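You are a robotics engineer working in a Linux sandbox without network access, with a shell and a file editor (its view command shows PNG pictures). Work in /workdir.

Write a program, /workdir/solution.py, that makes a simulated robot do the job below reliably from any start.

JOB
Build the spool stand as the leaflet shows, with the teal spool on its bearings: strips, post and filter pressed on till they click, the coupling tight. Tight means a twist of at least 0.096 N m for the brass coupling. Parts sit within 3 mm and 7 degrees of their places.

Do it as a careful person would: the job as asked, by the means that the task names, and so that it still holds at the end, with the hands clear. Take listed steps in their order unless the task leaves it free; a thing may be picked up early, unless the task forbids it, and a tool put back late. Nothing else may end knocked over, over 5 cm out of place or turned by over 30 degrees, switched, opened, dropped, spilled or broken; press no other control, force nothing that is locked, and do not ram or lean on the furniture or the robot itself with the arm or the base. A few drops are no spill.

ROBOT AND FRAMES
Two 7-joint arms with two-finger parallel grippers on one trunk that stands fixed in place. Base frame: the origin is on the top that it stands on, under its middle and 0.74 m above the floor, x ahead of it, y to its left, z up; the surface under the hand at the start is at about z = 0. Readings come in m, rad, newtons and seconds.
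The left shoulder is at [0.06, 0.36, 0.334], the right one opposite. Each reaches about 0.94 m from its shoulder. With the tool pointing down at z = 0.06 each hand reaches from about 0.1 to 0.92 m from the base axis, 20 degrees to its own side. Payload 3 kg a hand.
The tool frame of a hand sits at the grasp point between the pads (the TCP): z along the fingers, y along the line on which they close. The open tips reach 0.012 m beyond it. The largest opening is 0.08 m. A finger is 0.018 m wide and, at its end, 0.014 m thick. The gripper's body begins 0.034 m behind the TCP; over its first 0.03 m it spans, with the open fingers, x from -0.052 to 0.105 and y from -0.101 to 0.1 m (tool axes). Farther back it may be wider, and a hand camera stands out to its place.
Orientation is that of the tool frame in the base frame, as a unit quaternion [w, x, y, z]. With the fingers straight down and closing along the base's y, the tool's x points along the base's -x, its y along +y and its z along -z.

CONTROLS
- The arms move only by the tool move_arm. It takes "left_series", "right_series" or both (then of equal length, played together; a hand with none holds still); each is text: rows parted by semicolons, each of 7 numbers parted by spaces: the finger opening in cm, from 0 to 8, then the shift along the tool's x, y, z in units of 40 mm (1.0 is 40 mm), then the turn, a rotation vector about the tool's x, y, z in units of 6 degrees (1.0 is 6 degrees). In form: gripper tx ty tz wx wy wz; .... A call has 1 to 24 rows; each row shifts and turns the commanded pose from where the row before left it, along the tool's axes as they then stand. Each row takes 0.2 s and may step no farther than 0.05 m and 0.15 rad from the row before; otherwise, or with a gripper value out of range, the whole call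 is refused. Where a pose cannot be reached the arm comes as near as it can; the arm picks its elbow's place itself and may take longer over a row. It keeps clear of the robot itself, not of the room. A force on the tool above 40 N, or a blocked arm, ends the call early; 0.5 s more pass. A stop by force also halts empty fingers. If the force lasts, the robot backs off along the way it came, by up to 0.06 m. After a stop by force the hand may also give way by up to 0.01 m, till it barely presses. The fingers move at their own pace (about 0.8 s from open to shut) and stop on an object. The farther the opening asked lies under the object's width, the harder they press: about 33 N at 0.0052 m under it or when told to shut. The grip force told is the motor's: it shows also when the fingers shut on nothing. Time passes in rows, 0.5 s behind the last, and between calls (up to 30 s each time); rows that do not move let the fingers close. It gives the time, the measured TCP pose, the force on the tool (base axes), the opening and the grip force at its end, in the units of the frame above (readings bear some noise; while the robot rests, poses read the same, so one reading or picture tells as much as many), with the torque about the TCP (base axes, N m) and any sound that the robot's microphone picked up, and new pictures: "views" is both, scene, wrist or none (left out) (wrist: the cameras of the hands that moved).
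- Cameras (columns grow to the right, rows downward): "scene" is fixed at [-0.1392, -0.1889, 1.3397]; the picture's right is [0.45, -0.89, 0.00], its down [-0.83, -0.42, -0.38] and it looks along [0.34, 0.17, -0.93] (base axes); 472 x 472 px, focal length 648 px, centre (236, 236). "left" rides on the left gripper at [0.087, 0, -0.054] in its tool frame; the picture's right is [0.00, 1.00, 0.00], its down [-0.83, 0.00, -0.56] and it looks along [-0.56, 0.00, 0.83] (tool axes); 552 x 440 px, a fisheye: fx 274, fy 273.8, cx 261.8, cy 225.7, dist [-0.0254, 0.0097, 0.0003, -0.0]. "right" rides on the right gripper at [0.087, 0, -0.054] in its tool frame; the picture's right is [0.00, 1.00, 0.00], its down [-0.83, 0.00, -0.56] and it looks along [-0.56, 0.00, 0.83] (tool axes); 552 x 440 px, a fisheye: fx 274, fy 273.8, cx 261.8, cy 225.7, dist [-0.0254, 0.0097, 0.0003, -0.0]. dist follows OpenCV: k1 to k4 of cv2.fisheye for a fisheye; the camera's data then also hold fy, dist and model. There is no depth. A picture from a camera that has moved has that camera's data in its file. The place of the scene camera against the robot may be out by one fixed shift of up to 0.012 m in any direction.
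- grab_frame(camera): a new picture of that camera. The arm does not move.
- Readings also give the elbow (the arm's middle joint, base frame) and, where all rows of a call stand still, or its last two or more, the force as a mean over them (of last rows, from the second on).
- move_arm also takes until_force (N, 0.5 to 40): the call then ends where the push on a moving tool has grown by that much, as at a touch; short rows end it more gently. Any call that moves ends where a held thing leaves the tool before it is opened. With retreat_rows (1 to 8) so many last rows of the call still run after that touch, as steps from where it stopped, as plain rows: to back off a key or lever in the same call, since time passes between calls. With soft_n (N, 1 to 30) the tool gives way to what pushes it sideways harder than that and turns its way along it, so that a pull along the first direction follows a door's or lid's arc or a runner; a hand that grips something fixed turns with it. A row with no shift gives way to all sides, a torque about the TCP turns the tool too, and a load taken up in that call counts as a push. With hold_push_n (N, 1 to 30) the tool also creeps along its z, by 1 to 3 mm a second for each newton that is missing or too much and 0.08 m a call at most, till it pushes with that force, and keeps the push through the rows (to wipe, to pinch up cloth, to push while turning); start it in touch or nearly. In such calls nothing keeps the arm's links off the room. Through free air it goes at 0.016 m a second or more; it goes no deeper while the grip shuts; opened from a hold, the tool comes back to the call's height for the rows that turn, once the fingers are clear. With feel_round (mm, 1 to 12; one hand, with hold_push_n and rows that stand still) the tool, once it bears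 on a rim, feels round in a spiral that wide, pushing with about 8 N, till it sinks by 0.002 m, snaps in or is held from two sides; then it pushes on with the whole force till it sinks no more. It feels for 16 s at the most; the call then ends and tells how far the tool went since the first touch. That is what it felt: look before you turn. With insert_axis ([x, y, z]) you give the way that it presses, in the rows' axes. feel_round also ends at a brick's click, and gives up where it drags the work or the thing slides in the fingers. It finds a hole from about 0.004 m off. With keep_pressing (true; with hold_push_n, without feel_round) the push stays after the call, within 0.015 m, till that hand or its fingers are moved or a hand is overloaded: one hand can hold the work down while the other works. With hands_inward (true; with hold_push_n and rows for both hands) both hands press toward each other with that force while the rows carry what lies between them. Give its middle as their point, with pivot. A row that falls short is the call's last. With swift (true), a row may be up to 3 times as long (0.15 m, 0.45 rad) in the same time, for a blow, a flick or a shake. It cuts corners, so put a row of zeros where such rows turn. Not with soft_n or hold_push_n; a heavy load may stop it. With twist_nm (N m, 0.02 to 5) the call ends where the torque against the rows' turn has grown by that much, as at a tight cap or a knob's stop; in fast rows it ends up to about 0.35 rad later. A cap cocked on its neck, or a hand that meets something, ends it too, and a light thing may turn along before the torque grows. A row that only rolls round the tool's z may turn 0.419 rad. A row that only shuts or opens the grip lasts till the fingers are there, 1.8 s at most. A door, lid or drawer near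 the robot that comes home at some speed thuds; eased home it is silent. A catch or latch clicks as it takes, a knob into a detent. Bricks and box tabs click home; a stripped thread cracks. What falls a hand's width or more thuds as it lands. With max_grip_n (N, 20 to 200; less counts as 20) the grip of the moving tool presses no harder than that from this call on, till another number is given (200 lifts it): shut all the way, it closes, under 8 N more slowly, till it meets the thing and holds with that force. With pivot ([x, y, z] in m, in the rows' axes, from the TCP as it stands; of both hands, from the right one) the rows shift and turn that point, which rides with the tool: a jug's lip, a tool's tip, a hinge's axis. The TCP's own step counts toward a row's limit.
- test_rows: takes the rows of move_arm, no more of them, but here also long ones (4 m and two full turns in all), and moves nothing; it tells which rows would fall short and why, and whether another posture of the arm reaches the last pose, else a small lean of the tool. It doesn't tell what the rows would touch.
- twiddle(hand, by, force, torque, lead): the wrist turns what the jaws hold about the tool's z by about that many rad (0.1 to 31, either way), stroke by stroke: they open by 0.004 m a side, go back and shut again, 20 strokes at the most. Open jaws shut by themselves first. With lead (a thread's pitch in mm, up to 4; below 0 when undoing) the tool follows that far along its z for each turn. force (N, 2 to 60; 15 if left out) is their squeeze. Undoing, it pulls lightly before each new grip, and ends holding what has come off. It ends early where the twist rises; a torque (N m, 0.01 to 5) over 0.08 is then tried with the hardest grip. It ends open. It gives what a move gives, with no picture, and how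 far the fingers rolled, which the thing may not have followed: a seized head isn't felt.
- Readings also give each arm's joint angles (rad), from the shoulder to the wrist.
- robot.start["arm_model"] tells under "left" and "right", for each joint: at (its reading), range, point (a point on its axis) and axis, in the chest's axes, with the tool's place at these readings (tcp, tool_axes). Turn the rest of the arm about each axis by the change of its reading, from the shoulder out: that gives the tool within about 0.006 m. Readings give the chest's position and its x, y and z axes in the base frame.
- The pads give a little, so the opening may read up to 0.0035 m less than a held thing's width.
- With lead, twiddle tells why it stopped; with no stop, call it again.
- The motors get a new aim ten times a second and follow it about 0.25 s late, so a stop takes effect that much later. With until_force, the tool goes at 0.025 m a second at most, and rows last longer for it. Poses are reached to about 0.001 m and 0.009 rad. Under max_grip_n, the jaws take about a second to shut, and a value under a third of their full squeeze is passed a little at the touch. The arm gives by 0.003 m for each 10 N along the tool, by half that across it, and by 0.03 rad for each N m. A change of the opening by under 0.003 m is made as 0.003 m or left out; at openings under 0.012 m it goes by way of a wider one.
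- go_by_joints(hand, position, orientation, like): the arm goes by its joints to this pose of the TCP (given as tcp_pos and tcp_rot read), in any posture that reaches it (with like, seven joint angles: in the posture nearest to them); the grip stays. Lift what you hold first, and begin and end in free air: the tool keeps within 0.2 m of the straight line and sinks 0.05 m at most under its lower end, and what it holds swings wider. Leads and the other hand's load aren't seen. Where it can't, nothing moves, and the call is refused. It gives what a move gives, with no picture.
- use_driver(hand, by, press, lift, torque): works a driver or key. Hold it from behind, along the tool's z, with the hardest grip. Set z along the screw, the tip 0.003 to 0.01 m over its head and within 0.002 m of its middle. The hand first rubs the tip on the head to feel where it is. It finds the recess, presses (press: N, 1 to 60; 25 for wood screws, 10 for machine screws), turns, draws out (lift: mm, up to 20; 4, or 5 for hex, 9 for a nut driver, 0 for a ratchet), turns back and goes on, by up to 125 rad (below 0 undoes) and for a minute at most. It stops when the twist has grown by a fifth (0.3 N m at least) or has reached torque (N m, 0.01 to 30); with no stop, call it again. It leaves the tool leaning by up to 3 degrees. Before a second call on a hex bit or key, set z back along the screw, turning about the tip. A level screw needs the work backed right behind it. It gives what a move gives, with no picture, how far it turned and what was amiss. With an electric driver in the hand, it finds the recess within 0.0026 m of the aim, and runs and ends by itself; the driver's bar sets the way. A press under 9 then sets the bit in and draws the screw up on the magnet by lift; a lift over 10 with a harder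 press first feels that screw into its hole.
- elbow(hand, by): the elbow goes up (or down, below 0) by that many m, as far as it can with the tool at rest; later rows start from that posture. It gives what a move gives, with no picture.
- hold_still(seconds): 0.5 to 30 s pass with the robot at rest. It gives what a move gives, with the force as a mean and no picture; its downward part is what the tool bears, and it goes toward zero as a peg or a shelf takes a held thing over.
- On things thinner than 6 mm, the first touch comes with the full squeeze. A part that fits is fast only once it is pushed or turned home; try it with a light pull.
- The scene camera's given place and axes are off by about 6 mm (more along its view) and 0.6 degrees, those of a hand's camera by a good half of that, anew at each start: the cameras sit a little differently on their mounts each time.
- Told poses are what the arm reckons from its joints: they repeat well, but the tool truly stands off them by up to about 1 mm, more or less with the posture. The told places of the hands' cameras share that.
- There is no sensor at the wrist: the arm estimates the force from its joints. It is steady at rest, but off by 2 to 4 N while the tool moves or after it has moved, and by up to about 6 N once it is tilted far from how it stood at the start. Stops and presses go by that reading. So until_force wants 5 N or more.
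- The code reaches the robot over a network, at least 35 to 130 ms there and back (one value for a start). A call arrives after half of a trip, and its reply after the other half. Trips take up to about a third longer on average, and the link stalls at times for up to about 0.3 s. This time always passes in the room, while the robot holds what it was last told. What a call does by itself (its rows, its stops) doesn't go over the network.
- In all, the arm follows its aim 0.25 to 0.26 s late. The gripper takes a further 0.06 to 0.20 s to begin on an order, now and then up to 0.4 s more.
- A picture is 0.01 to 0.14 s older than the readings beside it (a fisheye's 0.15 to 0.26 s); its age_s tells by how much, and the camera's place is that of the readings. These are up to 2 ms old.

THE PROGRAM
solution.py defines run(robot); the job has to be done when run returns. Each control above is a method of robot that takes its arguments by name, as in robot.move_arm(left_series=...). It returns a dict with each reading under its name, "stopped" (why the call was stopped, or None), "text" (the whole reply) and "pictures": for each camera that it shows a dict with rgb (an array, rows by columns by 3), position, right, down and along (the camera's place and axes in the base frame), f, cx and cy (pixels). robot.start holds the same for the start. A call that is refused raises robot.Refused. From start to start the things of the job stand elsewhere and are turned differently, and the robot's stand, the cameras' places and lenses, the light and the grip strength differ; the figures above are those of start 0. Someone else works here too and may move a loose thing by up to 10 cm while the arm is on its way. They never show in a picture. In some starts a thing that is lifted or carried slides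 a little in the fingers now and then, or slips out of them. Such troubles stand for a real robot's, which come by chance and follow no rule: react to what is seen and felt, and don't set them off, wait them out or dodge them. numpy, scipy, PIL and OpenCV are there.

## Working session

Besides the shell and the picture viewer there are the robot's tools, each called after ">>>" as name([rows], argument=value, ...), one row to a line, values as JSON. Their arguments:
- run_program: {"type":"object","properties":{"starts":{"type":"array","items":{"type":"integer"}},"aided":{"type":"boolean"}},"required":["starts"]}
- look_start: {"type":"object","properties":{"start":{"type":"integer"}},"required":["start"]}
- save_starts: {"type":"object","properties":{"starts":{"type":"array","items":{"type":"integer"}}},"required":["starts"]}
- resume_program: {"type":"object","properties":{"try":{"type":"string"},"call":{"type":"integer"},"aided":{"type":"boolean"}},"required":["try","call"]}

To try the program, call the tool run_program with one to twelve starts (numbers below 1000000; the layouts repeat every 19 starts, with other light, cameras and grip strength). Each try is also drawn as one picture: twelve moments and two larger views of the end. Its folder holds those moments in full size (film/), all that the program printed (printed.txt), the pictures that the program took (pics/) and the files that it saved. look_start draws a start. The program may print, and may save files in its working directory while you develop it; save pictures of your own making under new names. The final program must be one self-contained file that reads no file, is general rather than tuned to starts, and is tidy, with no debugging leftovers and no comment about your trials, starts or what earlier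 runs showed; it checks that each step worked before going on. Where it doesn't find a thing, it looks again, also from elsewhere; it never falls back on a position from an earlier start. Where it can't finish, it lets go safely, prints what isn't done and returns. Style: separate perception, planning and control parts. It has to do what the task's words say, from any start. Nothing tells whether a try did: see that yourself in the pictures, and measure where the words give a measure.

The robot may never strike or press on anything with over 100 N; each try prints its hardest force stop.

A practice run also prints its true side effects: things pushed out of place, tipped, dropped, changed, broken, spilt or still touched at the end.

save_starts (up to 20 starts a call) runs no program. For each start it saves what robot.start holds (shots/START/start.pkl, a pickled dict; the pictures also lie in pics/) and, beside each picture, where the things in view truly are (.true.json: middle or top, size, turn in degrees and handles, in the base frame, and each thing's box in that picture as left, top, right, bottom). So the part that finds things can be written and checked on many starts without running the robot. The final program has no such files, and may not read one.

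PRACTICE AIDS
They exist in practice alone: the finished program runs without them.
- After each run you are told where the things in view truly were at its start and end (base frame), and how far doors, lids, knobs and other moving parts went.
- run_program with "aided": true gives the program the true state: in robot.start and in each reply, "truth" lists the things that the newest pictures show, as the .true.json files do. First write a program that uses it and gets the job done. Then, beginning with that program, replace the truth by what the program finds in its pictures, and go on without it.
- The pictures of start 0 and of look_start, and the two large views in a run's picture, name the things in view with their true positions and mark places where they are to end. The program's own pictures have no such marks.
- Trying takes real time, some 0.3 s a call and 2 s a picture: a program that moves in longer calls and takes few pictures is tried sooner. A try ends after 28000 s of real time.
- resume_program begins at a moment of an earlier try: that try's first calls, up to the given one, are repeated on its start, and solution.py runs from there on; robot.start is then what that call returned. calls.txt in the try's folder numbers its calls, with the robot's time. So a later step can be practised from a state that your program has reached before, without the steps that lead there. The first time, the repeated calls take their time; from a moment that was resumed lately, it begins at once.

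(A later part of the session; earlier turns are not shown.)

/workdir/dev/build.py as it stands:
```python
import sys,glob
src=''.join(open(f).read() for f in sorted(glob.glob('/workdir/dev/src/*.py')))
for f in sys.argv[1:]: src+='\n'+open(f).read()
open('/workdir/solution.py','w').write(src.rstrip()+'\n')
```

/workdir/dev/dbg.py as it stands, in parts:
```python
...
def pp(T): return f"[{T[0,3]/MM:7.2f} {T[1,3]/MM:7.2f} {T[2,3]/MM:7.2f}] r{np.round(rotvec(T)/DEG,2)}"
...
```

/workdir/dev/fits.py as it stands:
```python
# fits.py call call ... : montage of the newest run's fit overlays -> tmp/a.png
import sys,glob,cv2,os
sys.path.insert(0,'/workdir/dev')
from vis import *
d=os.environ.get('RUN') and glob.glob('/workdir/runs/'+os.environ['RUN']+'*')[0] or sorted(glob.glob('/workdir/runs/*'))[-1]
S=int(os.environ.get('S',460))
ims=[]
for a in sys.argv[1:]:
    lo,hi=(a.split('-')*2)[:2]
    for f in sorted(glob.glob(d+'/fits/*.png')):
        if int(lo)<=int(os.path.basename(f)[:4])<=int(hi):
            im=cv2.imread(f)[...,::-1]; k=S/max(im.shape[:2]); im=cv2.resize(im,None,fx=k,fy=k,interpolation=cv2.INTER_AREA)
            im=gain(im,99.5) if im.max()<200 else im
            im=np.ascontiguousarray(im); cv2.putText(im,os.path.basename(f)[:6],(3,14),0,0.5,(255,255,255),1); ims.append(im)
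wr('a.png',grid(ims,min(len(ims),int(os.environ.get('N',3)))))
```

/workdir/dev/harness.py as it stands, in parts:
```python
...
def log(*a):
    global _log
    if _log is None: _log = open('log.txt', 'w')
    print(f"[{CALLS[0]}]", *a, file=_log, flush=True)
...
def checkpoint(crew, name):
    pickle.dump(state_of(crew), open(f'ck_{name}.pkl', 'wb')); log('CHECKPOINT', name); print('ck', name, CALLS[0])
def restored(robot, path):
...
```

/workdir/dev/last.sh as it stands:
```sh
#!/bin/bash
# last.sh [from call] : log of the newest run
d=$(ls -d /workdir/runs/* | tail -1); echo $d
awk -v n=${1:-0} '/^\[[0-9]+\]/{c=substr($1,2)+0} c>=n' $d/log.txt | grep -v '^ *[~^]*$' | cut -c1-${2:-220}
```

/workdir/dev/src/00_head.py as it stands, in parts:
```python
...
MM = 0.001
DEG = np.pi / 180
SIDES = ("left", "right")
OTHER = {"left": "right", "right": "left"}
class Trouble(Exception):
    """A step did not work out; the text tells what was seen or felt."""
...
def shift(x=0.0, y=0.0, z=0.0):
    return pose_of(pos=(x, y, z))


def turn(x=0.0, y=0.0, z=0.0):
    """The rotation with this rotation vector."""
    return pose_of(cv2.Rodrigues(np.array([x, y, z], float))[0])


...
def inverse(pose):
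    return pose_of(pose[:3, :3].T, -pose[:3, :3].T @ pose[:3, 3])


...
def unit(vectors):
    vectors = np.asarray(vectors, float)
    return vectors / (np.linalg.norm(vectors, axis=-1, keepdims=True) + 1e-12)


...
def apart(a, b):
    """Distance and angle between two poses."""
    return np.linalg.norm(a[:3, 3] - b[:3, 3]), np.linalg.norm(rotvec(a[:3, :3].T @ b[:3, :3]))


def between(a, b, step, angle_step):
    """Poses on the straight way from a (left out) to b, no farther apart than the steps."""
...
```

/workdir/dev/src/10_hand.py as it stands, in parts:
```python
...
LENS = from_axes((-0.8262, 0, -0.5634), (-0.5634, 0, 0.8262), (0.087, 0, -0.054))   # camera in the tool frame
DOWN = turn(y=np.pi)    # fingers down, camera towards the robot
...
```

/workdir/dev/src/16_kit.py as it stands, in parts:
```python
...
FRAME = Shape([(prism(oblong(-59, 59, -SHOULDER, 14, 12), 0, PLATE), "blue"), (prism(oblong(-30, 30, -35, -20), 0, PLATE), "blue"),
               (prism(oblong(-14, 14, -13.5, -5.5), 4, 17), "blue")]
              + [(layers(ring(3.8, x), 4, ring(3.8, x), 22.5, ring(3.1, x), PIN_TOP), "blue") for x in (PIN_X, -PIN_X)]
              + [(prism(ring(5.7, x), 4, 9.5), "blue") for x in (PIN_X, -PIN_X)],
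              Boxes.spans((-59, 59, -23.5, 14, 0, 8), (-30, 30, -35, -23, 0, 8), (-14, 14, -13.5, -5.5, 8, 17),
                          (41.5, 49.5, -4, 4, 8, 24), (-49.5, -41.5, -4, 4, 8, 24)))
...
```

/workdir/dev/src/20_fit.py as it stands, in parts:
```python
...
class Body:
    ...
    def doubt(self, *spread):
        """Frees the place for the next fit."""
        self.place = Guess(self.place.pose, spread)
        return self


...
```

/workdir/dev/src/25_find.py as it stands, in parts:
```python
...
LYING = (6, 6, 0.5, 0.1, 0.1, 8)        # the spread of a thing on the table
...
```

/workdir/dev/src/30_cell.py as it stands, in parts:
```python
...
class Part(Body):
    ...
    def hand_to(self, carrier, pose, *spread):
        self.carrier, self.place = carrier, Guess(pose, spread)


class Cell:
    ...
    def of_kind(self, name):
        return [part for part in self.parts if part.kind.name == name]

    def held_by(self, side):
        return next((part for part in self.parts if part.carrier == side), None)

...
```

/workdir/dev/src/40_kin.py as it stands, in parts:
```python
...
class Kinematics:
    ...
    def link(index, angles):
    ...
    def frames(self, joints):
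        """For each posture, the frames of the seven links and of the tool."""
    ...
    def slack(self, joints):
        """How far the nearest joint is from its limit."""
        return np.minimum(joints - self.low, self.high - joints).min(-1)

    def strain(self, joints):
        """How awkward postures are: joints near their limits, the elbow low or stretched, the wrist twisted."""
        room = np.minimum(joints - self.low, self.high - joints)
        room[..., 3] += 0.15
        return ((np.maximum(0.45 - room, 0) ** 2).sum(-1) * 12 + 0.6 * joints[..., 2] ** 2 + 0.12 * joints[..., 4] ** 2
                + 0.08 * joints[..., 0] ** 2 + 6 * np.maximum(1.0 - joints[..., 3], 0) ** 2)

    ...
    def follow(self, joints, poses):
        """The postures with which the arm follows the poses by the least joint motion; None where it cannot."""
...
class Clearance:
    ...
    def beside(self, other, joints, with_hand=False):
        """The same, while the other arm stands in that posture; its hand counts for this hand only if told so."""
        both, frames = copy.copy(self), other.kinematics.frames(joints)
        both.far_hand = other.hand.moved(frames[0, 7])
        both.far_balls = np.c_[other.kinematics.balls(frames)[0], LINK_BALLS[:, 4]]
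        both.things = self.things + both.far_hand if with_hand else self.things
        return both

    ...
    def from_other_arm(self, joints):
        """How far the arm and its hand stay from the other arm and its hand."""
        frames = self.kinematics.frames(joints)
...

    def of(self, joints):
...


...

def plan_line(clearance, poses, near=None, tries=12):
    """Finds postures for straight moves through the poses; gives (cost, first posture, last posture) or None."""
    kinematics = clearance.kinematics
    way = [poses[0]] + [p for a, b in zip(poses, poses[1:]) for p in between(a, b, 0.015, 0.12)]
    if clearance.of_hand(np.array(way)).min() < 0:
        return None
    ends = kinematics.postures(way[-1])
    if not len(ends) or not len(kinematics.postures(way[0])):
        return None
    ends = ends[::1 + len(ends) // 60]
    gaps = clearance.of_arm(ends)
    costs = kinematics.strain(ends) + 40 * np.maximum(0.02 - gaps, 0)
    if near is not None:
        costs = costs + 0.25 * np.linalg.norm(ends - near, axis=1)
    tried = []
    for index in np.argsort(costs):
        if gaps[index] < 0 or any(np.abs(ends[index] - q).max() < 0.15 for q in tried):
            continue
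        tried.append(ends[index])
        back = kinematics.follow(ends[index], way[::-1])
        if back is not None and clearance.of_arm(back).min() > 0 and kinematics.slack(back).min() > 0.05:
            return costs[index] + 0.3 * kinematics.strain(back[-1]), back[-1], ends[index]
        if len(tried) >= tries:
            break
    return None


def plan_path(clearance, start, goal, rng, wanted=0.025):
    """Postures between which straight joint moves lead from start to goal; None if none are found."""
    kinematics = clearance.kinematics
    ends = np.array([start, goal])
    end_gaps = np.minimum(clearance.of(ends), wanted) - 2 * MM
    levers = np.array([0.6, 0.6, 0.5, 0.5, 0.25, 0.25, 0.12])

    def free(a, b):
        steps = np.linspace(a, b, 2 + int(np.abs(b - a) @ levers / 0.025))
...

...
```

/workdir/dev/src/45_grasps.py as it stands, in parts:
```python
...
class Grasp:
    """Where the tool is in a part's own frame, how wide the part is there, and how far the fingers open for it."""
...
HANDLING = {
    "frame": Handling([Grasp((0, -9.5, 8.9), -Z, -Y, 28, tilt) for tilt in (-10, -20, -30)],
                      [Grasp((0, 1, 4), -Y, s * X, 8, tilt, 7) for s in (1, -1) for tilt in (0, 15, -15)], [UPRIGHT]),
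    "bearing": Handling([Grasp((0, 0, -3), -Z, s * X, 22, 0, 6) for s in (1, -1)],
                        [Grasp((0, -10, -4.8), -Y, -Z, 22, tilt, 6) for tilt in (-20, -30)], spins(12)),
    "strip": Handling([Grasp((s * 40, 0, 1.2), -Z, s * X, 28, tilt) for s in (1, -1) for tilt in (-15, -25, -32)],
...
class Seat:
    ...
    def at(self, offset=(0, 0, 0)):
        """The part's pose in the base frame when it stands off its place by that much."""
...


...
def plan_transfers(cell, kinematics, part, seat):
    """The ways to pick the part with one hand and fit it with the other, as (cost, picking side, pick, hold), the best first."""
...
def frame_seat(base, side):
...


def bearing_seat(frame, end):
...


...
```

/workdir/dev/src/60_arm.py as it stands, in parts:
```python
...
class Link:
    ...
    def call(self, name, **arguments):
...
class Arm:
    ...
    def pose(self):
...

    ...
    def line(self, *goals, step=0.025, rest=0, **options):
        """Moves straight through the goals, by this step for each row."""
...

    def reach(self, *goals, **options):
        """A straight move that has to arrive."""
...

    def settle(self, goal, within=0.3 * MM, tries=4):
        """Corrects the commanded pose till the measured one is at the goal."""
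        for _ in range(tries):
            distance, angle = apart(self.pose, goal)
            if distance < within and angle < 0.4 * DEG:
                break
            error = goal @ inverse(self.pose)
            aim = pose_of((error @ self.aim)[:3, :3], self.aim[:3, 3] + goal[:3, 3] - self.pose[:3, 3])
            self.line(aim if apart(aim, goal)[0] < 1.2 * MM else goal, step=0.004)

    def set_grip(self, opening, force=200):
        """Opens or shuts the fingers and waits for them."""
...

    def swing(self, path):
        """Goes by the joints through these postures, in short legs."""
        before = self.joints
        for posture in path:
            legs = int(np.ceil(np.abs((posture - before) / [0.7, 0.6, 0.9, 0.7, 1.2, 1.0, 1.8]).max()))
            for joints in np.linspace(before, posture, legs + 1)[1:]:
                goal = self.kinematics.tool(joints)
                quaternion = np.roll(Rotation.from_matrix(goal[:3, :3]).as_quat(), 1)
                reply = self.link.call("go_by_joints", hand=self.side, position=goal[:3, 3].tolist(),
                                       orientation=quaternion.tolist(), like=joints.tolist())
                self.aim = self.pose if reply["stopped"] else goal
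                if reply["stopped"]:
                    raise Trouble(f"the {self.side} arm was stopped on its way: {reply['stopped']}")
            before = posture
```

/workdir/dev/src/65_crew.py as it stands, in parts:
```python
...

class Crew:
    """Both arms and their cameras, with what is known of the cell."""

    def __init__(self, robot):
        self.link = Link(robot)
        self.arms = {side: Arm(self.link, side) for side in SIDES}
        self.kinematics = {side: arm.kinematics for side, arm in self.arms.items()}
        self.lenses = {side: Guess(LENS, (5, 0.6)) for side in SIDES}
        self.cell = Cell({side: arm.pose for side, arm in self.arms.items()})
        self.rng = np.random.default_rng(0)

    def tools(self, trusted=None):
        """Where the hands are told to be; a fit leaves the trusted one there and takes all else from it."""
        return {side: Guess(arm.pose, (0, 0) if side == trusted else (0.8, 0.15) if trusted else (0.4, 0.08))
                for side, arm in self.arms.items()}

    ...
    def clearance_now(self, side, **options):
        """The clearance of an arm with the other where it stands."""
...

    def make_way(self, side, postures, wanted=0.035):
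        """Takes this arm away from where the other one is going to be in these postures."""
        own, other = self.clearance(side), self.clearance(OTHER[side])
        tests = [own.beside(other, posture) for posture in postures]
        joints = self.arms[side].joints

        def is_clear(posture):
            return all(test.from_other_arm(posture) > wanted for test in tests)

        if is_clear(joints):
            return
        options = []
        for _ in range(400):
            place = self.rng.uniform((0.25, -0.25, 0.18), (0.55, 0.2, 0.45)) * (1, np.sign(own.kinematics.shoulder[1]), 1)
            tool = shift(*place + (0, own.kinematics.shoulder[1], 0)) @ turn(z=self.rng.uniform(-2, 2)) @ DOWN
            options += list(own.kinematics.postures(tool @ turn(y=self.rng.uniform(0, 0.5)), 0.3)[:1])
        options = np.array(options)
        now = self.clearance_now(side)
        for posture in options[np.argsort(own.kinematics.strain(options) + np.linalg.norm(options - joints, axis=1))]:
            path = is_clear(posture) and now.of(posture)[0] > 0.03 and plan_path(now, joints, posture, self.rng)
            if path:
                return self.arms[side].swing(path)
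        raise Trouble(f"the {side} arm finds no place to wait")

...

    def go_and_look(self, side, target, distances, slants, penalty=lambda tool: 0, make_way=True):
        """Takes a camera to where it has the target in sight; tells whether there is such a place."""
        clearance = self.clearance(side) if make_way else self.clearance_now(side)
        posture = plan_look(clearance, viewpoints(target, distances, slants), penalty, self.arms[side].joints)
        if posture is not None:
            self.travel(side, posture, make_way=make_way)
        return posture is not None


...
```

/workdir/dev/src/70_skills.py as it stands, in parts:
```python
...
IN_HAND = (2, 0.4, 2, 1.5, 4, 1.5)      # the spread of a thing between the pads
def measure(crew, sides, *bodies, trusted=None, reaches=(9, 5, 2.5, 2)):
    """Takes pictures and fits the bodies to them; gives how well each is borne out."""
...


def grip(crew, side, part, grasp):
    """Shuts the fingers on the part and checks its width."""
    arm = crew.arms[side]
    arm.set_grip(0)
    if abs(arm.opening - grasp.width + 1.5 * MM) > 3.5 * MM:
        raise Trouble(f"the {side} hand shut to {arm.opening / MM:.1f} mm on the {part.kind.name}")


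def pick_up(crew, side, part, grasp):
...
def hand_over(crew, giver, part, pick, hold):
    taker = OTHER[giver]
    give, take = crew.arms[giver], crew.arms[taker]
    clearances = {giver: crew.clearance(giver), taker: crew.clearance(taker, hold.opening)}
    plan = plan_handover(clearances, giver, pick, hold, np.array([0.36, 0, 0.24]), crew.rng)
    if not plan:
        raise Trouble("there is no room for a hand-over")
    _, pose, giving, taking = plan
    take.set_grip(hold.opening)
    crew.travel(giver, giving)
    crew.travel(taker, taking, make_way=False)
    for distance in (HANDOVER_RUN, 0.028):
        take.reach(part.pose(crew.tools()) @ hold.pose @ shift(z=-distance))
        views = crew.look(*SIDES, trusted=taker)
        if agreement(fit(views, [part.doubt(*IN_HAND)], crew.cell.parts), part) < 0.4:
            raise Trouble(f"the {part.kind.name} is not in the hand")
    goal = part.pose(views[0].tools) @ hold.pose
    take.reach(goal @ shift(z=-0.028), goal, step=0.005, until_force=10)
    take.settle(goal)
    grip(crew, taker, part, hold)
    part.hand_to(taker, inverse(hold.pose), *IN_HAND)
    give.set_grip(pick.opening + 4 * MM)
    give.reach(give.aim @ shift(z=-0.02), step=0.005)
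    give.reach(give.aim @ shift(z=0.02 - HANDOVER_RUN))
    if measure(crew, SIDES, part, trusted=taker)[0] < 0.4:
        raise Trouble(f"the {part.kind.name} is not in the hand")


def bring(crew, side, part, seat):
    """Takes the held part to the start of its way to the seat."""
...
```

View /workdir/tmp/a.png

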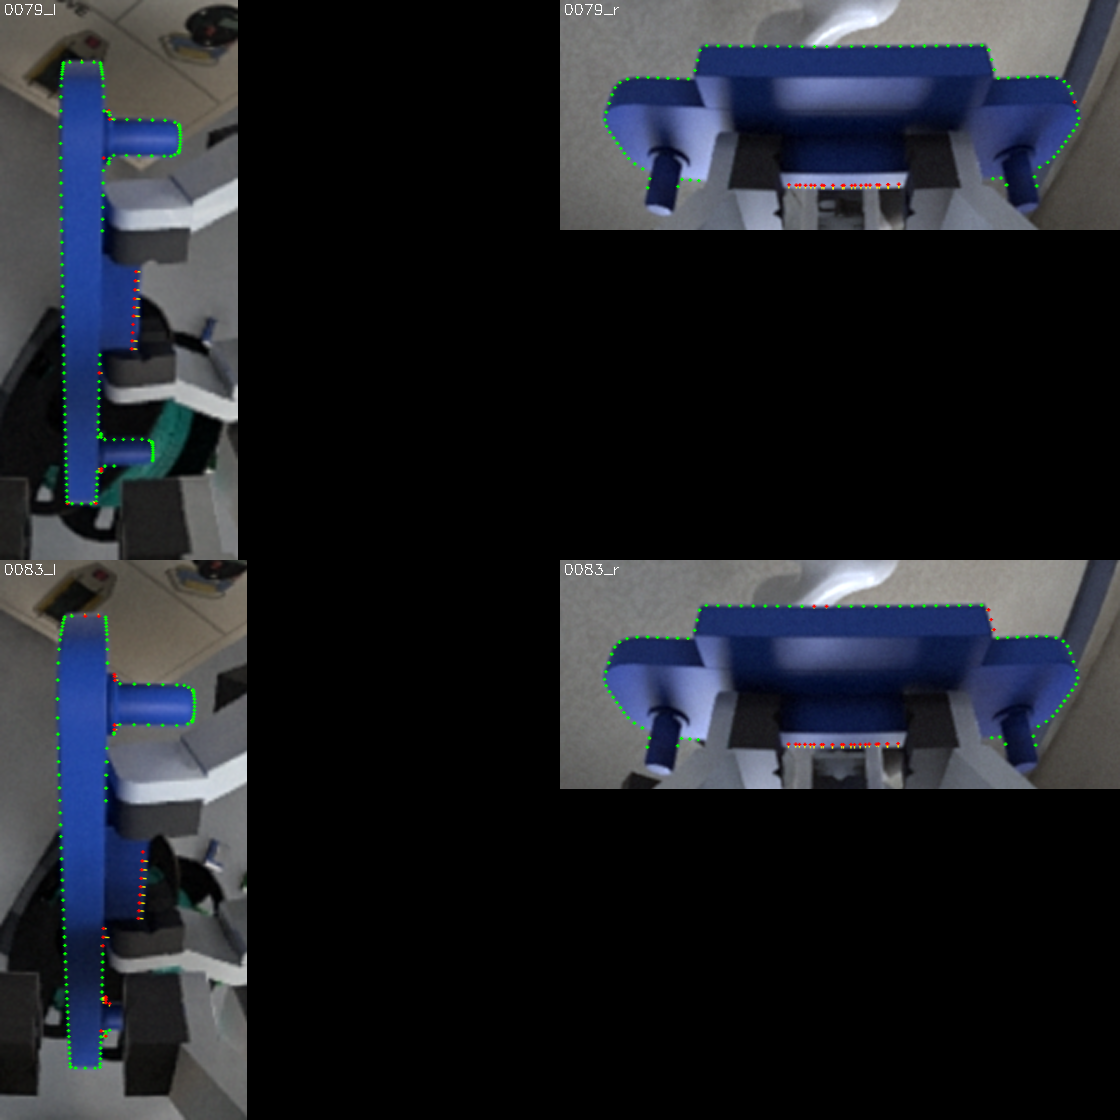

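```bash
cd /workdir; python3 - <<'EOF'
p='dev/src/60_arm.py'; s=open(p).read()
a=s.index('    def swing(self, path):')
s=s[:a]+'''    def swing(self, path):
        """Goes by the joints through these postures, in short legs; a leg that is refused is done in rows."""
        before = self.joints
        for posture in path:
            legs = int(np.ceil(np.abs((posture - before) / [0.7, 0.6, 0.9, 0.7, 1.2, 1.0, 1.8]).max()))
            for start, joints in itertools.pairwise(np.linspace(before, posture, legs + 1)):
                goal = self.kinematics.tool(joints)
                quaternion = np.roll(Rotation.from_matrix(goal[:3, :3]).as_quat(), 1)
                try:
                    reply = self.link.call("go_by_joints", hand=self.side, position=goal[:3, 3].tolist(),
                                           orientation=quaternion.tolist(), like=joints.tolist())
                except Trouble:
                    self.reach(*self.kinematics.frames(np.linspace(start, joints, 7)[1:])[:, 7])
                    continue
                self.aim = self.pose if reply["stopped"] else goal
                if reply["stopped"]:
                    raise Trouble(f"the {self.side} arm was stopped on its way: {reply['stopped']}")
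            before = posture


'''
open(p,'w').write(s)

p='dev/src/40_kin.py'; s=open(p).read()
s=s.replace('''def plan_path(clearance''','''def plan_run(clearance, posture, way):
    """The posture at the end of the free part of a straight run from this posture; way is a shift in the base frame."""
    kinematics = clearance.kinematics
    start = kinematics.tool(posture)
    least = min(clearance.of(posture)[0] - 1 * MM, 0.01)
    for tool in between(start, shift(*way) @ start, 0.02, 1):
        onward = kinematics.follow(posture, [tool])
        if onward is None or kinematics.slack(onward[0]) < 0.1 or clearance.of(onward)[0] < least:
            break
        posture = onward[0]
    return posture


def plan_path(clearance''')
open(p,'w').write(s)

p='dev/src/65_crew.py'; s=open(p).read()
a=s.index('    def make_way'); b=s.index('    def go_and_look')
s=s[:a]+'''    def rise(self, side):
        """Lifts a hand that is low straight up, as far as that is free."""
        arm = self.arms[side]
        if arm.pose[2, 3] < CRUISING - 0.03:
            posture = plan_run(self.clearance_now(side), arm.joints, (0, 0, CRUISING - arm.pose[2, 3]))
            lift = arm.kinematics.tool(posture)[2, 3] - arm.pose[2, 3]
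            if lift > 0.01:
                arm.line(shift(z=lift) @ arm.aim, step=0.035)

    def make_way(self, side, postures, wanted=0.07):
        """Takes this arm away from where the other one is going to be in these postures; tells whether it is away."""
        arm, own, other = self.arms[side], self.clearance(side), self.clearance(OTHER[side])
        tests = [own.beside(other, posture) for posture in postures]

        def is_clear(posture):
            return all(test.from_other_arm(posture) > wanted for test in tests)

        if is_clear(arm.joints):
            return True
        self.rise(side)
        now, options = self.clearance_now(side), self.waiting_postures[side]
        for posture in options[np.argsort(arm.kinematics.strain(options) + np.linalg.norm(options - arm.joints, axis=1))]:
            path = is_clear(posture) and now.of(posture)[0] > 0.03 and plan_path(now, arm.joints, posture, self.rng)
            if path:
                arm.swing(path)
                return True
        return False

    def travel(self, side, posture, then=(), make_way=True, run_in=None):
        """Brings an arm to a posture, with room to go on through the tool poses that follow.

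        The last stretch is straight: it comes from that shift away, or else from above.
        """
        arm = self.arms[side]
        goal = arm.kinematics.tool(posture)
        way = [p for a, b in zip((goal, *then), then) for p in between(a, b, 0.03, 0.15)]
        onward = arm.kinematics.follow(posture, way) if way else None
        run_in = (0, 0, max(CRUISING - goal[2, 3], 0)) if run_in is None else run_in
        self.rise(side)
        if make_way:
            before = plan_run(self.clearance(side), posture, run_in)
            ends = [before, posture] + ([] if onward is None else list(onward))
            if not self.make_way(OTHER[side], ends + list(np.linspace(arm.joints, before, 8)[1:-1])):
                self.make_way(OTHER[side], ends, 0.035)
        clearance = self.clearance_now(side)
        path = plan_path(clearance, arm.joints, plan_run(clearance, posture, run_in), self.rng)
        if not path:
            raise Trouble(f"the {side} arm finds no free way")
        arm.swing(path)
        if apart(arm.aim, goal)[0] > 1 * MM:
            arm.reach(goal, step=0.03)

'''+s[b:]
s=s.replace('''class Crew:''','''CRUISING = 0.19         # the height at which the hands cross the table


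class Crew:''')
s=s.replace('''        self.rng = np.random.default_rng(0)
''','''        self.rng = np.random.default_rng(0)
        self.waiting_postures = {side: waiting_postures(self.kinematics[side], self.rng) for side in SIDES}
''')
open(p,'w').write(s)

p='dev/src/40_kin.py'; s=open(p).read()
s=s.replace('''def plan_line(''','''def waiting_postures(kinematics, rng):
    """Easy postures with the hand in the air on the arm's own side."""
    postures = []
    for _ in range(400):
        place = rng.uniform((0.25, -0.25, 0.18), (0.55, 0.2, 0.45)) * (1, np.sign(kinematics.shoulder[1]), 1)
        tool = shift(*place + (0, kinematics.shoulder[1], 0)) @ turn(z=rng.uniform(-2, 2)) @ DOWN @ turn(y=rng.uniform(0, 0.5))
        postures += list(kinematics.postures(tool, 0.3)[:1])
    return np.array(postures)


def plan_line(''')
open(p,'w').write(s)

p='dev/src/70_skills.py'; s=open(p).read()
s=s.replace("crew.travel(giver, giving)\n","crew.travel(giver, giving, run_in=(0, 0, 0))\n")
s=s.replace("crew.travel(taker, taking, make_way=False)","crew.travel(taker, taking, make_way=False, run_in=-0.08 * (pose @ hold.pose)[:3, 2])")
open(p,'w').write(s)
p='dev/src/45_grasps.py'; s=open(p).read()
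s=s.replace("Grasp((0, -9.5, 8.9)","Grasp((0, -9.5, 9.5)")
open(p,'w').write(s)
p='dev/src/16_kit.py'; s=open(p).read()
s=s.replace("-5.5), 4, 17)","-5.5), 4, 18)").replace("-5.5, 8, 17)","-5.5, 8, 18)")
open(p,'w').write(s)
EOF
cat > dev/x1.py <<'EOF'
def align(crew, side, part, seat, offset, bodies):
    arm = crew.arms[side]
    goal = seat.at(offset) @ inverse(part.place.pose)
    arm.reach(goal, step=0.012); arm.settle(goal)
    part.doubt(*IN_HAND); bodies[0].doubt(*LYING)
    return measure(crew, [side], part, *bodies, trusted=side)
@guarded
def run(robot, box):
    crew = box['crew'] = restored(robot, '/workdir/runs/015_start15/ck_picked.pkl')
    cell = crew.cell; base = cell.of_kind('base')[0]; part = cell.held_by('right'); h = HANDLING['frame']; pick, hold = h.picks[0], h.holds[0]
    seat = frame_seat(base, 1)
    hand_over(crew, 'right', part, pick, hold)
    checkpoint(crew, 'handed')
    side = 'left'; arm = crew.arms[side]
    bring(crew, side, part, seat)
    align(crew, side, part, seat, (0, 0, 0.05), [base])
    align(crew, side, part, seat, (0, 0, 0.015), [base])
    checkpoint(crew, 'over')
    goal = seat.at((0, 0, 0.015)) @ inverse(part.place.pose)
    arm.reach(goal, step=0.012); arm.settle(goal)
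    goal = seat.at((0, 0, -0.002)) @ inverse(part.place.pose)
    arm.line(goal, step=0.002, until_force=6)
    log('left to go', pp(inverse(seat.at()) @ arm.pose @ part.place.pose))
    part.doubt(*IN_HAND); base.doubt(*LYING)
    measure(crew, [side], part, base, trusted=side)
    log('left to go', pp(inverse(seat.at()) @ arm.pose @ part.place.pose))
    checkpoint(crew, 'in')
EOF
python3 dev/build.py dev/harness.py dev/x1.py
```

```text
(no output)
```

>>> resume_program(try="015_start15", call=62, aided=true)

```text
start 15: the program ran to its end; ended at 136 s after 49 calls; force stops 0; side effects: rs side is still touched; picture: runs/017_start15/film.png
truly, at the start (base frame, m): white stand base middle [0.246, 0.004, 0.007], turned 96.0 degrees; blue side frame middle [0.435, -0.091, 0.012], turned -44.0 degrees; blue side frame middle [0.308, 0.157, 0.012], turned -87.0 degrees; ball bearing middle [0.189, -0.129, 0.015], turned -73.0 degrees; ball bearing middle [0.229, -0.117, 0.015], turned -73.0 degrees; ball bearing middle [0.27, -0.105, 0.015], turned -73.0 degrees; ball bearing middle [0.31, -0.093, 0.015], turned -73.0 degrees; teal filament spool middle [0.333, -0.261, 0.084], turned -10.0 degrees; yellow cover strip middle [0.381, 0.131, 0.005], turned -88.0 degrees; yellow cover strip middle [0.467, 0.1, 0.005], turned -76.0 degrees; blue guide post middle [0.238, 0.302, 0.01], turned -96.0 degrees; brass coupling middle [0.461, 0.241, 0.009], turned 46.0 degrees; pink dust filter middle [0.23, 0.144, 0.011], turned 8.0 degrees; leaflet middle [0.62, -0.055, 0.133], turned -91.0 degrees; blue radio module middle [0.425, -0.395, 0.007], turned -90.0 degrees; green motor driver middle [0.415, -0.45, 0.011], turned -90.0 degrees
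truly, at the end (base frame, m): white stand base middle [0.245, 0.003, 0.007], turned 96.0 degrees; blue side frame middle [0.435, -0.091, 0.012], turned -44.0 degrees; blue side frame middle [0.268, 0.03, 0.028], turned -174.0 degrees; ball bearing middle [0.189, -0.129, 0.015], turned -73.0 degrees; ball bearing middle [0.229, -0.117, 0.015], turned -73.0 degrees; ball bearing middle [0.27, -0.105, 0.015], turned -73.0 degrees; ball bearing middle [0.31, -0.093, 0.015], turned -73.0 degrees; teal filament spool middle [0.333, -0.261, 0.084], turned -10.0 degrees; yellow cover strip middle [0.381, 0.131, 0.005], turned -88.0 degrees; yellow cover strip middle [0.467, 0.1, 0.005], turned -76.0 degrees; blue guide post middle [0.238, 0.302, 0.01], turned -96.0 degrees; brass coupling middle [0.461, 0.241, 0.009], turned 46.0 degrees; pink dust filter middle [0.23, 0.144, 0.011], turned 8.0 degrees; grey bearing holder middle [0.249, -0.111, 0.008], turned -73.0 degrees; leaflet middle [0.634, -0.62, 0.133], turned -90.0 degrees; green motor driver middle [0.415, -0.45, 0.011], turned -90.0 degrees
ck handed 89
ck over 107
ck in 111
```

```bash
cd /workdir; dev/last.sh 0 200 | head -90
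```

```text
/workdir/runs/017_start15
[63]   t=83.5 move l [526.3 298.7 300.6] F [ 2.3  0.8 -1.5] w15.5 g0 {'max_grip_n': 200}  
[64]   t=84.7 move r [307.  157.1 189.8] F [-2.1  0.3  0.3] w27.0 g38   
[65]   t=87.3 go_b r [366.9  12.2 188.9] F [0.2 2.2 0.8] w27.0 g38   
[66]   t=90.0 go_b r [366.6 -68.2 221.6] F [ 2.9  1.9 -0.5] w27.0 g38   
[67]   t=92.6 go_b r [ 388.8 -104.9  300.2] F [ 2.6  1.4 -4.6] w27.0 g38  miss0.11 
[68]   t=94.7 go_b l [314.4 -62.3 386.4] F [ 3.2 -0.7 -1.3] w15.5 g0   
[69]   t=95.7 move l [337.2 -71.5 353.8] F [ 2.3 -0.2 -0.9] w15.5 g0   
[70]   t=96.5 move l [336.9 -71.4 354.1] F [ 2.5 -0.2 -0.9] w15.5 g0   
[73]    fit frame 0.97 n258 [ 0.12  0.03 -0.42]mm [ 0.13 -0.31  0.52]deg
[73]    tools r[ 0.24 -1.06 -0.22]mm [ 0.05 -0.01 -0.01]deg
[74]   t=99.0 move l [353.2 -78.6 332.8] F [ 2.1  0.4 -1. ] w15.5 g0   
[77]    fit frame 0.92 n239 [ 0.09  0.03 -0.02]mm [-0.03  0.12 -0.05]deg
[77]    tools r[ 0.16 -1.06 -0.27]mm [-0.01  0.01  0.04]deg
[78]   t=102.3 move l [368.9 -86.5 310. ] F [ 2.3 -0.5 -0.7] w15.5 g0 {'until_force': 10}  
[79]   t=103.2 move l [367.9 -86.  310.1] F [ 2.8 -0.3 -0.7] w15.5 g0   
[80]   t=104.0 move l [368.8 -86.5 309.9] F [ 2.4 -0.4 -0.7] w15.5 g0   
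[81]   t=104.8 move l [368.  -86.2 311.1] F [ 2.3 -0.4 -1.1] w15.5 g0   
[82]   t=105.8 move l [369.1 -86.3 310. ] F [ 1.8 -1.3 -0.5] w15.5 g0   
[83]   t=107.0 move l [369.1 -86.2 309.8] F [ 1.4 -0.4 -0.6] w7.2 g38 {'max_grip_n': 200}  
[84]   t=108.2 move r [ 388.8 -105.1  300.1] F [ 1.6  0.2 -4.1] w40.0 g0 {'max_grip_n': 200}  
[85]   t=109.6 move r [ 397.6 -121.3  307.3] F [ 0.3  1.4 -2.9] w40.0 g0   
[86]   t=110.6 move r [ 413.6 -149.6  319.4] F [ 0.4  0.6 -3.2] w40.0 g0   
[89]    fit frame 0.92 n237 [-0.1   0.22 -1.  ]mm [0.3  0.03 0.11]deg
[89]    tools r[ 0.56 -1.68 -0.15]mm [-0.02  0.03  0.03]deg
[89] CHECKPOINT handed
[90]   t=114.2 go_b r [ 495.7 -494.1  284.5] F [-0.3  1.6  1.3] w40.0 g0   
[91]   t=116.3 go_b l [332.  -31.8 246.2] F [ 0.6 -0.2 -1.4] w7.2 g38   
[92]   t=118.5 go_b l [270.3  22.3 189.7] F [ 1.9 -0.1 -1.9] w7.2 g38   
[93]   t=119.7 move l [270.3  22.3 119.4] F [0.4 0.8 0.6] w7.2 g38   
[94]   t=120.7 move l [269.8  22.2  99. ] F [ 0.8  1.4 -0.1] w7.2 g38   
[95]   t=121.5 move l [269.9  22.3  99. ] F [ 1.   1.4 -0.2] w7.2 g38   
[96]   t=122.3 move l [269.6  23.2  99.1] F [ 1.2  0.6 -0.4] w7.2 g38   
[97]   t=123.1 move l [269.6  23.2  99.2] F [ 1.3  0.7 -0.4] w7.2 g38   
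[98]   t=123.9 move l [270.4  22.   98.9] F [ 0.6  0.6 -0.4] w7.2 g38   
[100]    fit frame 0.91 n91 [-0.5   0.    0.51]mm [-0.08 -0.29 -0.2 ]deg
[100]    fit base 0.99 n202 [0.13 0.02 0.1 ]mm [ 0.01 -0.03 -0.09]deg
[101]   t=126.3 move l [268.9  22.   65. ] F [ 0.  -0.9  0.8] w7.2 g38   
[102]   t=127.3 move l [270.5  22.5  64.4] F [-0.2 -0.3  0.6] w7.2 g38   
[103]   t=128.2 move l [269.2  23.   65. ] F [0.4 0.2 0.4] w7.2 g38   
[104]   t=128.9 move l [270.1  23.2  64.7] F [0.1 1.1 0.9] w7.2 g38   
[105]   t=129.8 move l [269.9  22.   64.6] F [0.3 1.1 1.4] w7.2 g37   
[107]    fit frame 0.87 n92 [-0.18  0.06  0.1 ]mm [-0.19 -0.24 -0.07]deg
[107]    fit base 0.99 n196 [ 0.39 -0.38 -0.12]mm [ 0.01 -0.06  0.11]deg
[107] CHECKPOINT over
[108]   t=131.8 move l [269.9  22.1  64.6] F [0.3 1.1 1.4] w7.2 g37   
[109]   t=134.4 move l [269.6  22.3  50.1] F [0.4 1.4 1.8] w7.2 g38 {'until_force': 6}  stopped in row 9 (left hand): the force on the tool changed by as much as was asked; the commanded pose now lies
[109] left to go [   0.18    0.34    0.08] r[-0.16  0.1   0.03]
[111]    fit frame 0.86 n92 [0.02 0.   0.06]mm [-0.04  0.1  -0.  ]deg
[111]    fit base 0.99 n178 [-1.32 -0.39  0.19]mm [ 0.   -0.01 -0.07]deg
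[111] left to go [  -1.14    0.08    0.35] r[-0.08  0.18  0.15]
[111] CHECKPOINT in
```

```bash
cd /workdir; python3 - <<'EOF'
p='dev/src/60_arm.py'; s=open(p).read()
s=s.replace("def settle(self, goal, within=0.3 * MM, tries=4):","def settle(self, goal, within=0.55 * MM, tries=2):")
s=s.replace("angle < 0.4 * DEG","angle < 0.7 * DEG")
open(p,'w').write(s)
p='dev/src/65_crew.py'; s=open(p).read()
s=s.replace("(0.8, 0.15) if trusted","(1.2, 0.15) if trusted")
open(p,'w').write(s)
p='dev/src/70_skills.py'; s=open(p).read()
s=s.replace("    arm.settle(goal)\n    grip(crew, side","    grip(crew, side")
s+='''

def fetch(crew, part, seat):
    """Picks the part up and brings it near its seat; gives the side that then holds it, and the grasp."""
    plans = plan_transfers(crew.cell, crew.kinematics, part, seat)
    if not plans:
        raise Trouble(f"there is no way to fetch the {part.kind.name}")
    _, side, pick, hold = plans[0]
    pick_up(crew, side, part, pick)
    hand_over(crew, side, part, pick, hold)
    bring(crew, OTHER[side], part, seat)
    return OTHER[side], hold


def watch(crew, side, target, holder):
    """Takes the free hand to where its camera sees the target from another side than the holder's."""
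    own = unit((crew.arms[holder].pose @ LENS)[:3, 3] - target)

    def penalty(tool):
        eye = (tool @ LENS)[:3, 3]
        return 3 * abs(unit(eye - target) @ own) + 12 * np.linalg.norm(eye - target)

    return crew.go_and_look(side, target, (0.14, 0.18, 0.23), (45, 55, 65), penalty, make_way=False)
'''
open(p,'w').write(s)
EOF
cat > dev/x1.py <<'EOF'
def align(crew, side, part, seat, offset, bodies, sides=None):
    arm = crew.arms[side]
    goal = seat.at(offset) @ inverse(part.place.pose)
    arm.reach(goal, step=0.012)
    part.doubt(1, .3, 1, 1, 2, 1); bodies[0].doubt(*LYING)
    for b in bodies[1:]: b.doubt(.3, .3, .2, .3, 2, .3)
    return measure(crew, sides or [side], part, *bodies, trusted=side)
def togo(seat, arm, part): log('left to go', pp(inverse(seat.at()) @ arm.pose @ part.place.pose))
def let_go(crew, side, part, seat, hold):
    arm = crew.arms[side]
    arm.set_grip(hold.opening)
    part.hand_to(seat.carrier, seat.pose, 0, 0)
    arm.reach(shift(z=0.02) @ arm.aim, step=0.005); arm.reach(shift(z=0.04) @ arm.aim)
@guarded
def run(robot, box):
    crew = box['crew'] = restored(robot, '/workdir/runs/017_start15/ck_in.pkl')
    cell = crew.cell; base = cell.of_kind('base')[0]; F = cell.of_kind('frame')
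    let_go(crew, 'left', F[0], frame_seat(base, 1), HANDLING['frame'].holds[0])
    measure(crew, ['left'], base.doubt(*LYING), F[0].doubt(.3, .3, .2, .3, 2, .3), trusted='left')
    part, seat = F[1], frame_seat(base, -1)
    side, hold = fetch(crew, part, seat); arm = crew.arms[side]
    align(crew, side, part, seat, (0, 0, 0.05), [base, F[0]])
    align(crew, side, part, seat, (0, 0, 0.015), [base, F[0]])
    checkpoint(crew, 'over2')
    goal = seat.at((0, 0, 0.015)) @ inverse(part.place.pose)
    arm.reach(goal, step=0.012); arm.settle(goal)
    arm.line(seat.at((0, 0, -0.002)) @ inverse(part.place.pose), step=0.002, until_force=6)
    togo(seat, arm, part)
    let_go(crew, side, part, seat, hold)
    measure(crew, [side], base.doubt(*LYING), *[f.doubt(.3, .3, .2, .3, 2, .3) for f in F], trusted=side)
    checkpoint(crew, 'frames')
    part, seat = cell.of_kind('bearing')[0], bearing_seat(F[0], 1)
    side, hold = fetch(crew, part, seat); arm = crew.arms[side]
    align(crew, side, part, seat, (0, 0.03, 0.019), [base, *F])
    align(crew, side, part, seat, (0, 0.0, 0.019), [base, *F])
    checkpoint(crew, 'b1')
EOF
python3 dev/build.py dev/harness.py dev/x1.py
```

```text
(no output)
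```

>>> resume_program(try="017_start15", call=111, aided=true)

```text
start 15: the program ran to its end; ended at 266 s after 117 calls; force stops 0; side effects: rs bearing is still touched; picture: runs/018_start15/film.png
truly, at the start (base frame, m): white stand base middle [0.246, 0.004, 0.007], turned 96.0 degrees; blue side frame middle [0.435, -0.091, 0.012], turned -44.0 degrees; blue side frame middle [0.308, 0.157, 0.012], turned -87.0 degrees; ball bearing middle [0.189, -0.129, 0.015], turned -73.0 degrees; ball bearing middle [0.229, -0.117, 0.015], turned -73.0 degrees; ball bearing middle [0.27, -0.105, 0.015], turned -73.0 degrees; ball bearing middle [0.31, -0.093, 0.015], turned -73.0 degrees; teal filament spool middle [0.333, -0.261, 0.084], turned -10.0 degrees; yellow cover strip middle [0.381, 0.131, 0.005], turned -88.0 degrees; yellow cover strip middle [0.467, 0.1, 0.005], turned -76.0 degrees; blue guide post middle [0.238, 0.302, 0.01], turned -96.0 degrees; brass coupling middle [0.461, 0.241, 0.009], turned 46.0 degrees; pink dust filter middle [0.23, 0.144, 0.011], turned 8.0 degrees; leaflet middle [0.62, -0.055, 0.133], turned -91.0 degrees; blue radio module middle [0.425, -0.395, 0.007], turned -90.0 degrees; green motor driver middle [0.415, -0.45, 0.011], turned -90.0 degrees
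truly, at the end (base frame, m): white stand base middle [0.246, 0.003, 0.007], turned 96.0 degrees; blue side frame middle [0.275, -0.018, 0.027], turned 6.0 degrees; blue side frame middle [0.27, 0.03, 0.027], turned -174.0 degrees; ball bearing middle [0.189, -0.129, 0.015], turned -73.0 degrees; ball bearing middle [0.229, -0.117, 0.015], turned -73.0 degrees; ball bearing middle [0.222, 0.047, 0.038], turned 15.0 degrees; ball bearing middle [0.31, -0.093, 0.015], turned -73.0 degrees; teal filament spool middle [0.333, -0.261, 0.084], turned -10.0 degrees; yellow cover strip middle [0.381, 0.131, 0.005], turned -88.0 degrees; yellow cover strip middle [0.467, 0.1, 0.005], turned -76.0 degrees; brass coupling middle [0.461, 0.241, 0.009], turned 46.0 degrees; pink dust filter middle [0.23, 0.144, 0.011], turned 8.0 degrees; grey bearing holder middle [0.249, -0.111, 0.008], turned -73.0 degrees; grey spool chock middle [0.333, -0.261, 0.011], turned -100.0 degrees; leaflet middle [0.62, -0.055, 0.133], turned -91.0 degrees
ck over2 168
ck frames 177
ck b1 228
```

```bash
cd /workdir; dev/last.sh 0 170 | grep -v "go_b.*g[0-9]* *$" | head -120
```

```text
/workdir/runs/018_start15
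[112]   t=137.1 move l [269.9  22.4  50.1] F [0.4 1.4 1.6] w15.1 g0 {'max_grip_n': 200}  
[113]   t=138.5 move l [269.4  22.1  70.2] F [ 1.3  0.4 -0.8] w15.1 g0   
[114]   t=139.5 move l [269.3  22.2 110.3] F [ 1.9  0.  -1.4] w15.1 g0   
[116]    fit base 1.00 n228 [ 0.02  0.14 -0.22]mm [ 0.    0.05 -0.02]deg
[116]    fit frame 0.92 n178 [ 0.03 -0.44  0.05]mm [-0.01  1.    0.05]deg
[117]   t=142.1 move r [ 495.9 -493.9  284.4] F [-0.5  1.5  2.2] w36.0 g0 {'max_grip_n': 200}  
[118]   t=143.3 move l [269.4  22.4 190. ] F [ 0.1 -0.6 -1.1] w15.1 g0   
[122]   t=150.5 move r [435.7 -92.1  87.9] F [-1.8 -0.5  2. ] w36.0 g0   
[123]   t=151.3 move r [435.3 -91.9  87.6] F [-1.6 -0.7  2.5] w36.0 g0   
[125]    fit frame 0.99 n153 [ 0.09  0.6  -0.67]mm [-0.02  0.01  0.32]deg
[126]   t=153.7 move r [435.  -91.2  46.8] F [-0.5 -1.3  3.1] w36.0 g0   
[128]    fit frame 0.95 n149 [ 0.22  0.06 -0.21]mm [-0.04  0.01  0.01]deg
[129]   t=156.8 move r [434.9 -91.2  22.2] F [-1.1  0.2  3.1] w36.0 g0 {'until_force': 10}  
[130]   t=158.0 move r [434.8 -91.3  22.2] F [-1.1  0.2  3.1] w27.0 g38 {'max_grip_n': 200}  
[131]   t=159.4 move r [435.6 -91.7  41.4] F [-1.9  0.7  0.3] w27.0 g38   
[132]   t=160.4 move r [435.7 -91.8  86.6] F [-1.   0.2  1.7] w27.0 g38   
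[134]    fit frame 1.00 n96 [-0.08 -0.08  0.02]mm [0.21 0.32 0.42]deg
[135]   t=162.8 move l [397.3 186.6 244. ] F [-0.5 -0.4 -0.7] w15.1 g0 {'max_grip_n': 200}  
[136]   t=164.0 move r [434.8 -92.1 191.2] F [-1.2 -0.1  1.8] w27.0 g38   
[141]   t=174.3 move l [280.1 -80.2 303.8] F [ 1.4 -0.2  0.1] w15.1 g0   
[142]   t=175.2 move l [279.3 -78.8 304. ] F [ 1.5  0.2 -0.4] w15.1 g0   
[145]    fit frame 0.98 n256 [-0.02  0.05 -0.21]mm [ 0.07 -0.31 -0.01]deg
[145]    tools r[ 0.92 -0.57 -0.43]mm [-0.03  0.02  0.03]deg
[146]   t=177.5 move l [293.8 -76.2 281.7] F [ 3.   0.4 -1.5] w15.1 g0   
[149]    fit frame 0.93 n240 [0.   0.05 0.02]mm [0.08 0.01 0.08]deg
[149]    tools r[ 0.93 -1.02 -0.8 ]mm [-0.02  0.02  0.02]deg
[150]   t=180.9 move l [310.  -73.9 257.1] F [ 2.4 -0.4 -0.7] w15.1 g0 {'until_force': 10}  
[151]   t=182.1 move l [309.9 -74.  257.2] F [ 2.3 -0.4 -0.7] w7.2 g38 {'max_grip_n': 200}  
[152]   t=183.3 move r [337.3 -75.9 246.3] F [ 3.8  3.4 -3.5] w40.0 g0 {'max_grip_n': 200}  
[153]   t=184.7 move r [355.2 -82.1 252.4] F [ 3.   0.5 -1.5] w40.0 g0   
[154]   t=185.7 move r [386.9 -92.8 263.6] F [ 1.9  2.8 -1.6] w40.0 g0   
[157]    fit frame 0.95 n237 [-0.16  0.22 -0.07]mm [ 0.02  0.11 -0.04]deg
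[157]    tools r[ 1.92 -1.12 -0.79]mm [-0.02  0.01  0.04]deg
[162]   t=195.4 move l [272.9 -10.5 119.6] F [ 1.3 -0.7 -1.4] w7.2 g38   
[163]   t=196.4 move l [272.5 -10.4 100.3] F [ 1.6  0.2 -1. ] w7.2 g38   
[165]    fit frame 0.92 n91 [-0.1   0.03  0.02]mm [ 0.18 -0.33 -0.07]deg
[165]    fit base 1.00 n120 [-0.2  -0.37  0.29]mm [0.01 0.   0.14]deg
[165]    fit frame 0.99 n111 [-0.01  0.48  0.09]mm [ 0.04 -1.12  0.12]deg
[166]   t=198.9 move l [271.8 -10.5  64.6] F [0.2 0.4 0. ] w7.2 g38   
[168]    fit frame 0.93 n91 [ 0.05 -0.01 -0.15]mm [ 0.   -0.07 -0.01]deg
[168]    fit base 0.98 n116 [-0.03 -0.17 -0.11]mm [-0.01  0.   -0.06]deg
[168]    fit frame 1.00 n70 [0.04 0.18 0.06]mm [-0.    0.    0.08]deg
[168] CHECKPOINT over2
[169]   t=200.9 move l [271.9 -10.5  64.9] F [ 0.4  0.4 -0.1] w7.2 g38   
[170]   t=201.8 move l [272.9 -10.9  64.5] F [-0.1  0.1 -0.1] w7.2 g38   
[171]   t=202.6 move l [272.2 -10.3  65.5] F [-0.2  0.2 -0.6] w7.2 g38   
[172]   t=205.2 move l [273.  -10.8  50.2] F [ 0.9 -0.5 -0.1] w7.2 g38 {'until_force': 6}  stopped in row 9 (left hand): the force on the tool changed by as much as was a
[172] left to go [   0.57    0.17    0.13] r[ 0.11 -0.04 -0.1 ]
[173]   t=206.4 move l [272.1 -10.5  50.1] F [ 1.2 -0.4 -0.8] w15.1 g0 {'max_grip_n': 200}  
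[174]   t=207.8 move l [272.1 -10.6  70.2] F [ 0.2  0.7 -1.4] w15.1 g0   
[175]   t=208.8 move l [272.6 -10.5 110. ] F [ 1.1 -0.4 -1. ] w15.1 g0   
[177]    fit base 0.99 n154 [ 1.08  0.14 -0.24]mm [-0.01  0.01  0.  ]deg
[177]    fit frame 1.00 n109 [-0.02  0.03 -0.04]mm [-0.06  0.26 -0.04]deg
[177]    fit frame 0.94 n178 [0.03 0.24 0.03]mm [ 0.03 -0.07 -0.14]deg
[177] CHECKPOINT frames
[178]   t=211.5 move l [272.4 -10.8 109.8] F [ 1.  -0.1 -1. ] w28.4 g0 {'max_grip_n': 200}  
[179]   t=212.7 move l [271.5 -10.  190. ] F [ 1.8 -0.4 -2.6] w28.4 g0   
[181]   t=215.4 move l [ 269.4 -104.5   88.5] F [2.  0.4 0. ] w28.4 g0   
[182]   t=216.2 move l [ 269.4 -104.5   88.4] F [2.  0.2 0. ] w28.4 g0   
[184]    fit bearing 0.79 n48 [ 0.21 -0.42 -0.06]mm [ 0.   -0.    0.05]deg
[185]   t=218.4 move l [ 269.7 -105.5   48.6] F [ 0.3 -0.5  1.2] w28.4 g0   
[187]    fit bearing 0.98 n48 [-0.26 -0.08 -0.16]mm [ 0.   -0.    0.09]deg
[188]   t=221.5 move l [ 269.3 -105.1   23.4] F [ 0.9 -0.6  0.4] w28.4 g0 {'until_force': 10}  
[189]   t=222.7 move l [ 269.2 -105.1   23.2] F [ 0.9 -0.6  0.5] w20.9 g38 {'max_grip_n': 200}  
[190]   t=224.1 move l [ 269.5 -105.1   43.7] F [ 1.3  0.9 -0.7] w20.9 g38   
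[191]   t=225.1 move l [ 268.7 -105.4   88.3] F [ 2.7  0.9 -1.9] w20.9 g38   
[193]    fit bearing 0.81 n48 [-0.2  -0.03 -0.01]mm [ 0.01  0.52 -0.  ]deg
[194]   t=227.7 move r [ 538.5 -423.6  276. ] F [-1.5  1.3  2.2] w28.1 g0 {'max_grip_n': 200}  
[195]   t=228.9 move l [ 268.7 -105.3  190. ] F [ 2.2  1.1 -1.1] w20.9 g39   
[200]   t=238.3 move r [407.  -78.7 315.3] F [-1.2 -2.1  0. ] w28.1 g0   
[201]   t=239.1 move r [407.3 -78.6 315.4] F [-0.9 -1.   1. ] w28.1 g0   
[204]    fit bearing 0.98 n94 [ 0.43  0.08 -0.18]mm [-0.53  0.81  0.01]deg
[204]    tools l[ 0.53  0.72 -0.04]mm [ 0.01 -0.   -0.  ]deg
[205]   t=241.5 move r [414.1 -54.7 304.5] F [-1.6 -2.  -1.4] w28.1 g0   
[208]    fit bearing 0.96 n92 [ 0.18  0.02 -0.15]mm [-0.52  0.13  0.01]deg
[208]    tools l[ 0.8   0.85 -0.28]mm [ 0.01 -0.   -0.  ]deg
[209]   t=244.8 move r [423.4 -29.  294.1] F [-0.4 -1.7 -0.1] w28.1 g0 {'until_force': 10}  
[210]   t=245.6 move r [423.5 -29.3 295.3] F [-1.1 -2.3 -1. ] w28.1 g0   
[211]   t=246.4 move r [423.4 -29.2 293.9] F [-0.9 -1.5 -0.7] w28.1 g0   
[212]   t=247.6 move r [423.3 -29.1 294. ] F [-1.5 -1.1 -0.3] w20.9 g38 {'max_grip_n': 200}  
[213]   t=248.8 move l [436.1 -16.6 300.6] F [-0.2  1.3 -0.6] w32.0 g0 {'max_grip_n': 200}  
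[214]   t=250.4 move l [449.7  -5.1 310.5] F [-0.8  1.6  0.1] w32.0 g0   
[215]   t=251.6 move l [472.7  14.1 327.7] F [-0.7  1.   0. ] w32.0 g0   
[218]    fit bearing 1.00 n96 [-1.1   0.03 -0.12]mm [ 0.13 -0.52  0.22]deg
[218]    tools l[ 1.4   0.72 -0.32]mm [ 0.01 -0.02  0.01]deg
[222]   t=261.6 move r [220.1  56.5  91.3] F [-0.2  0.7  4.4] w20.9 g38   
[223]   t=262.6 move r [220.6  57.   71.2] F [-0.7 -0.2  5.2] w20.9 g38   
[225]    fit bearing 0.94 n48 [-0.41 -0.08  0.38]mm [-0.02 -0.27 -0.03]deg
[225]    fit base 1.00 n144 [0.39 0.9  0.28]mm [-0.08 -0.02 -0.09]deg
[225]    fit frame 0.49 n47 [-0.08 -0.14  0.1 ]mm [-0.16 -0.83 -0.07]deg
[225]    fit frame 0.86 n28 [-0.07  0.01  0.23]mm [-0.24  2.13 -0.03]deg
[226]   t=265.1 move r [220.9  58.2  42.4] F [-0.7 -0.3  4.6] w20.9 g38   
[228]    fit bearing 0.96 n46 [-0.22 -0.02  0.17]mm [ 0.01 -0.12  0.01]deg
[228]    fit base 1.00 n56 [-1.73 -0.07  0.05]mm [-0.01  0.01  0.7 ]deg
[228]    fit frame 0.66 n50 [-0.04  0.03  0.06]mm [-0.03 -0.16 -0.05]deg
[228]    fit frame 0.00 n0 [0. 0. 0.]mm [0. 0. 0.]deg
[228] CHECKPOINT b1
```

```bash
cd /workdir; N=3 S=420 python3 dev/fits.py 187 208 218 225 228
```

```text
(no output)
```

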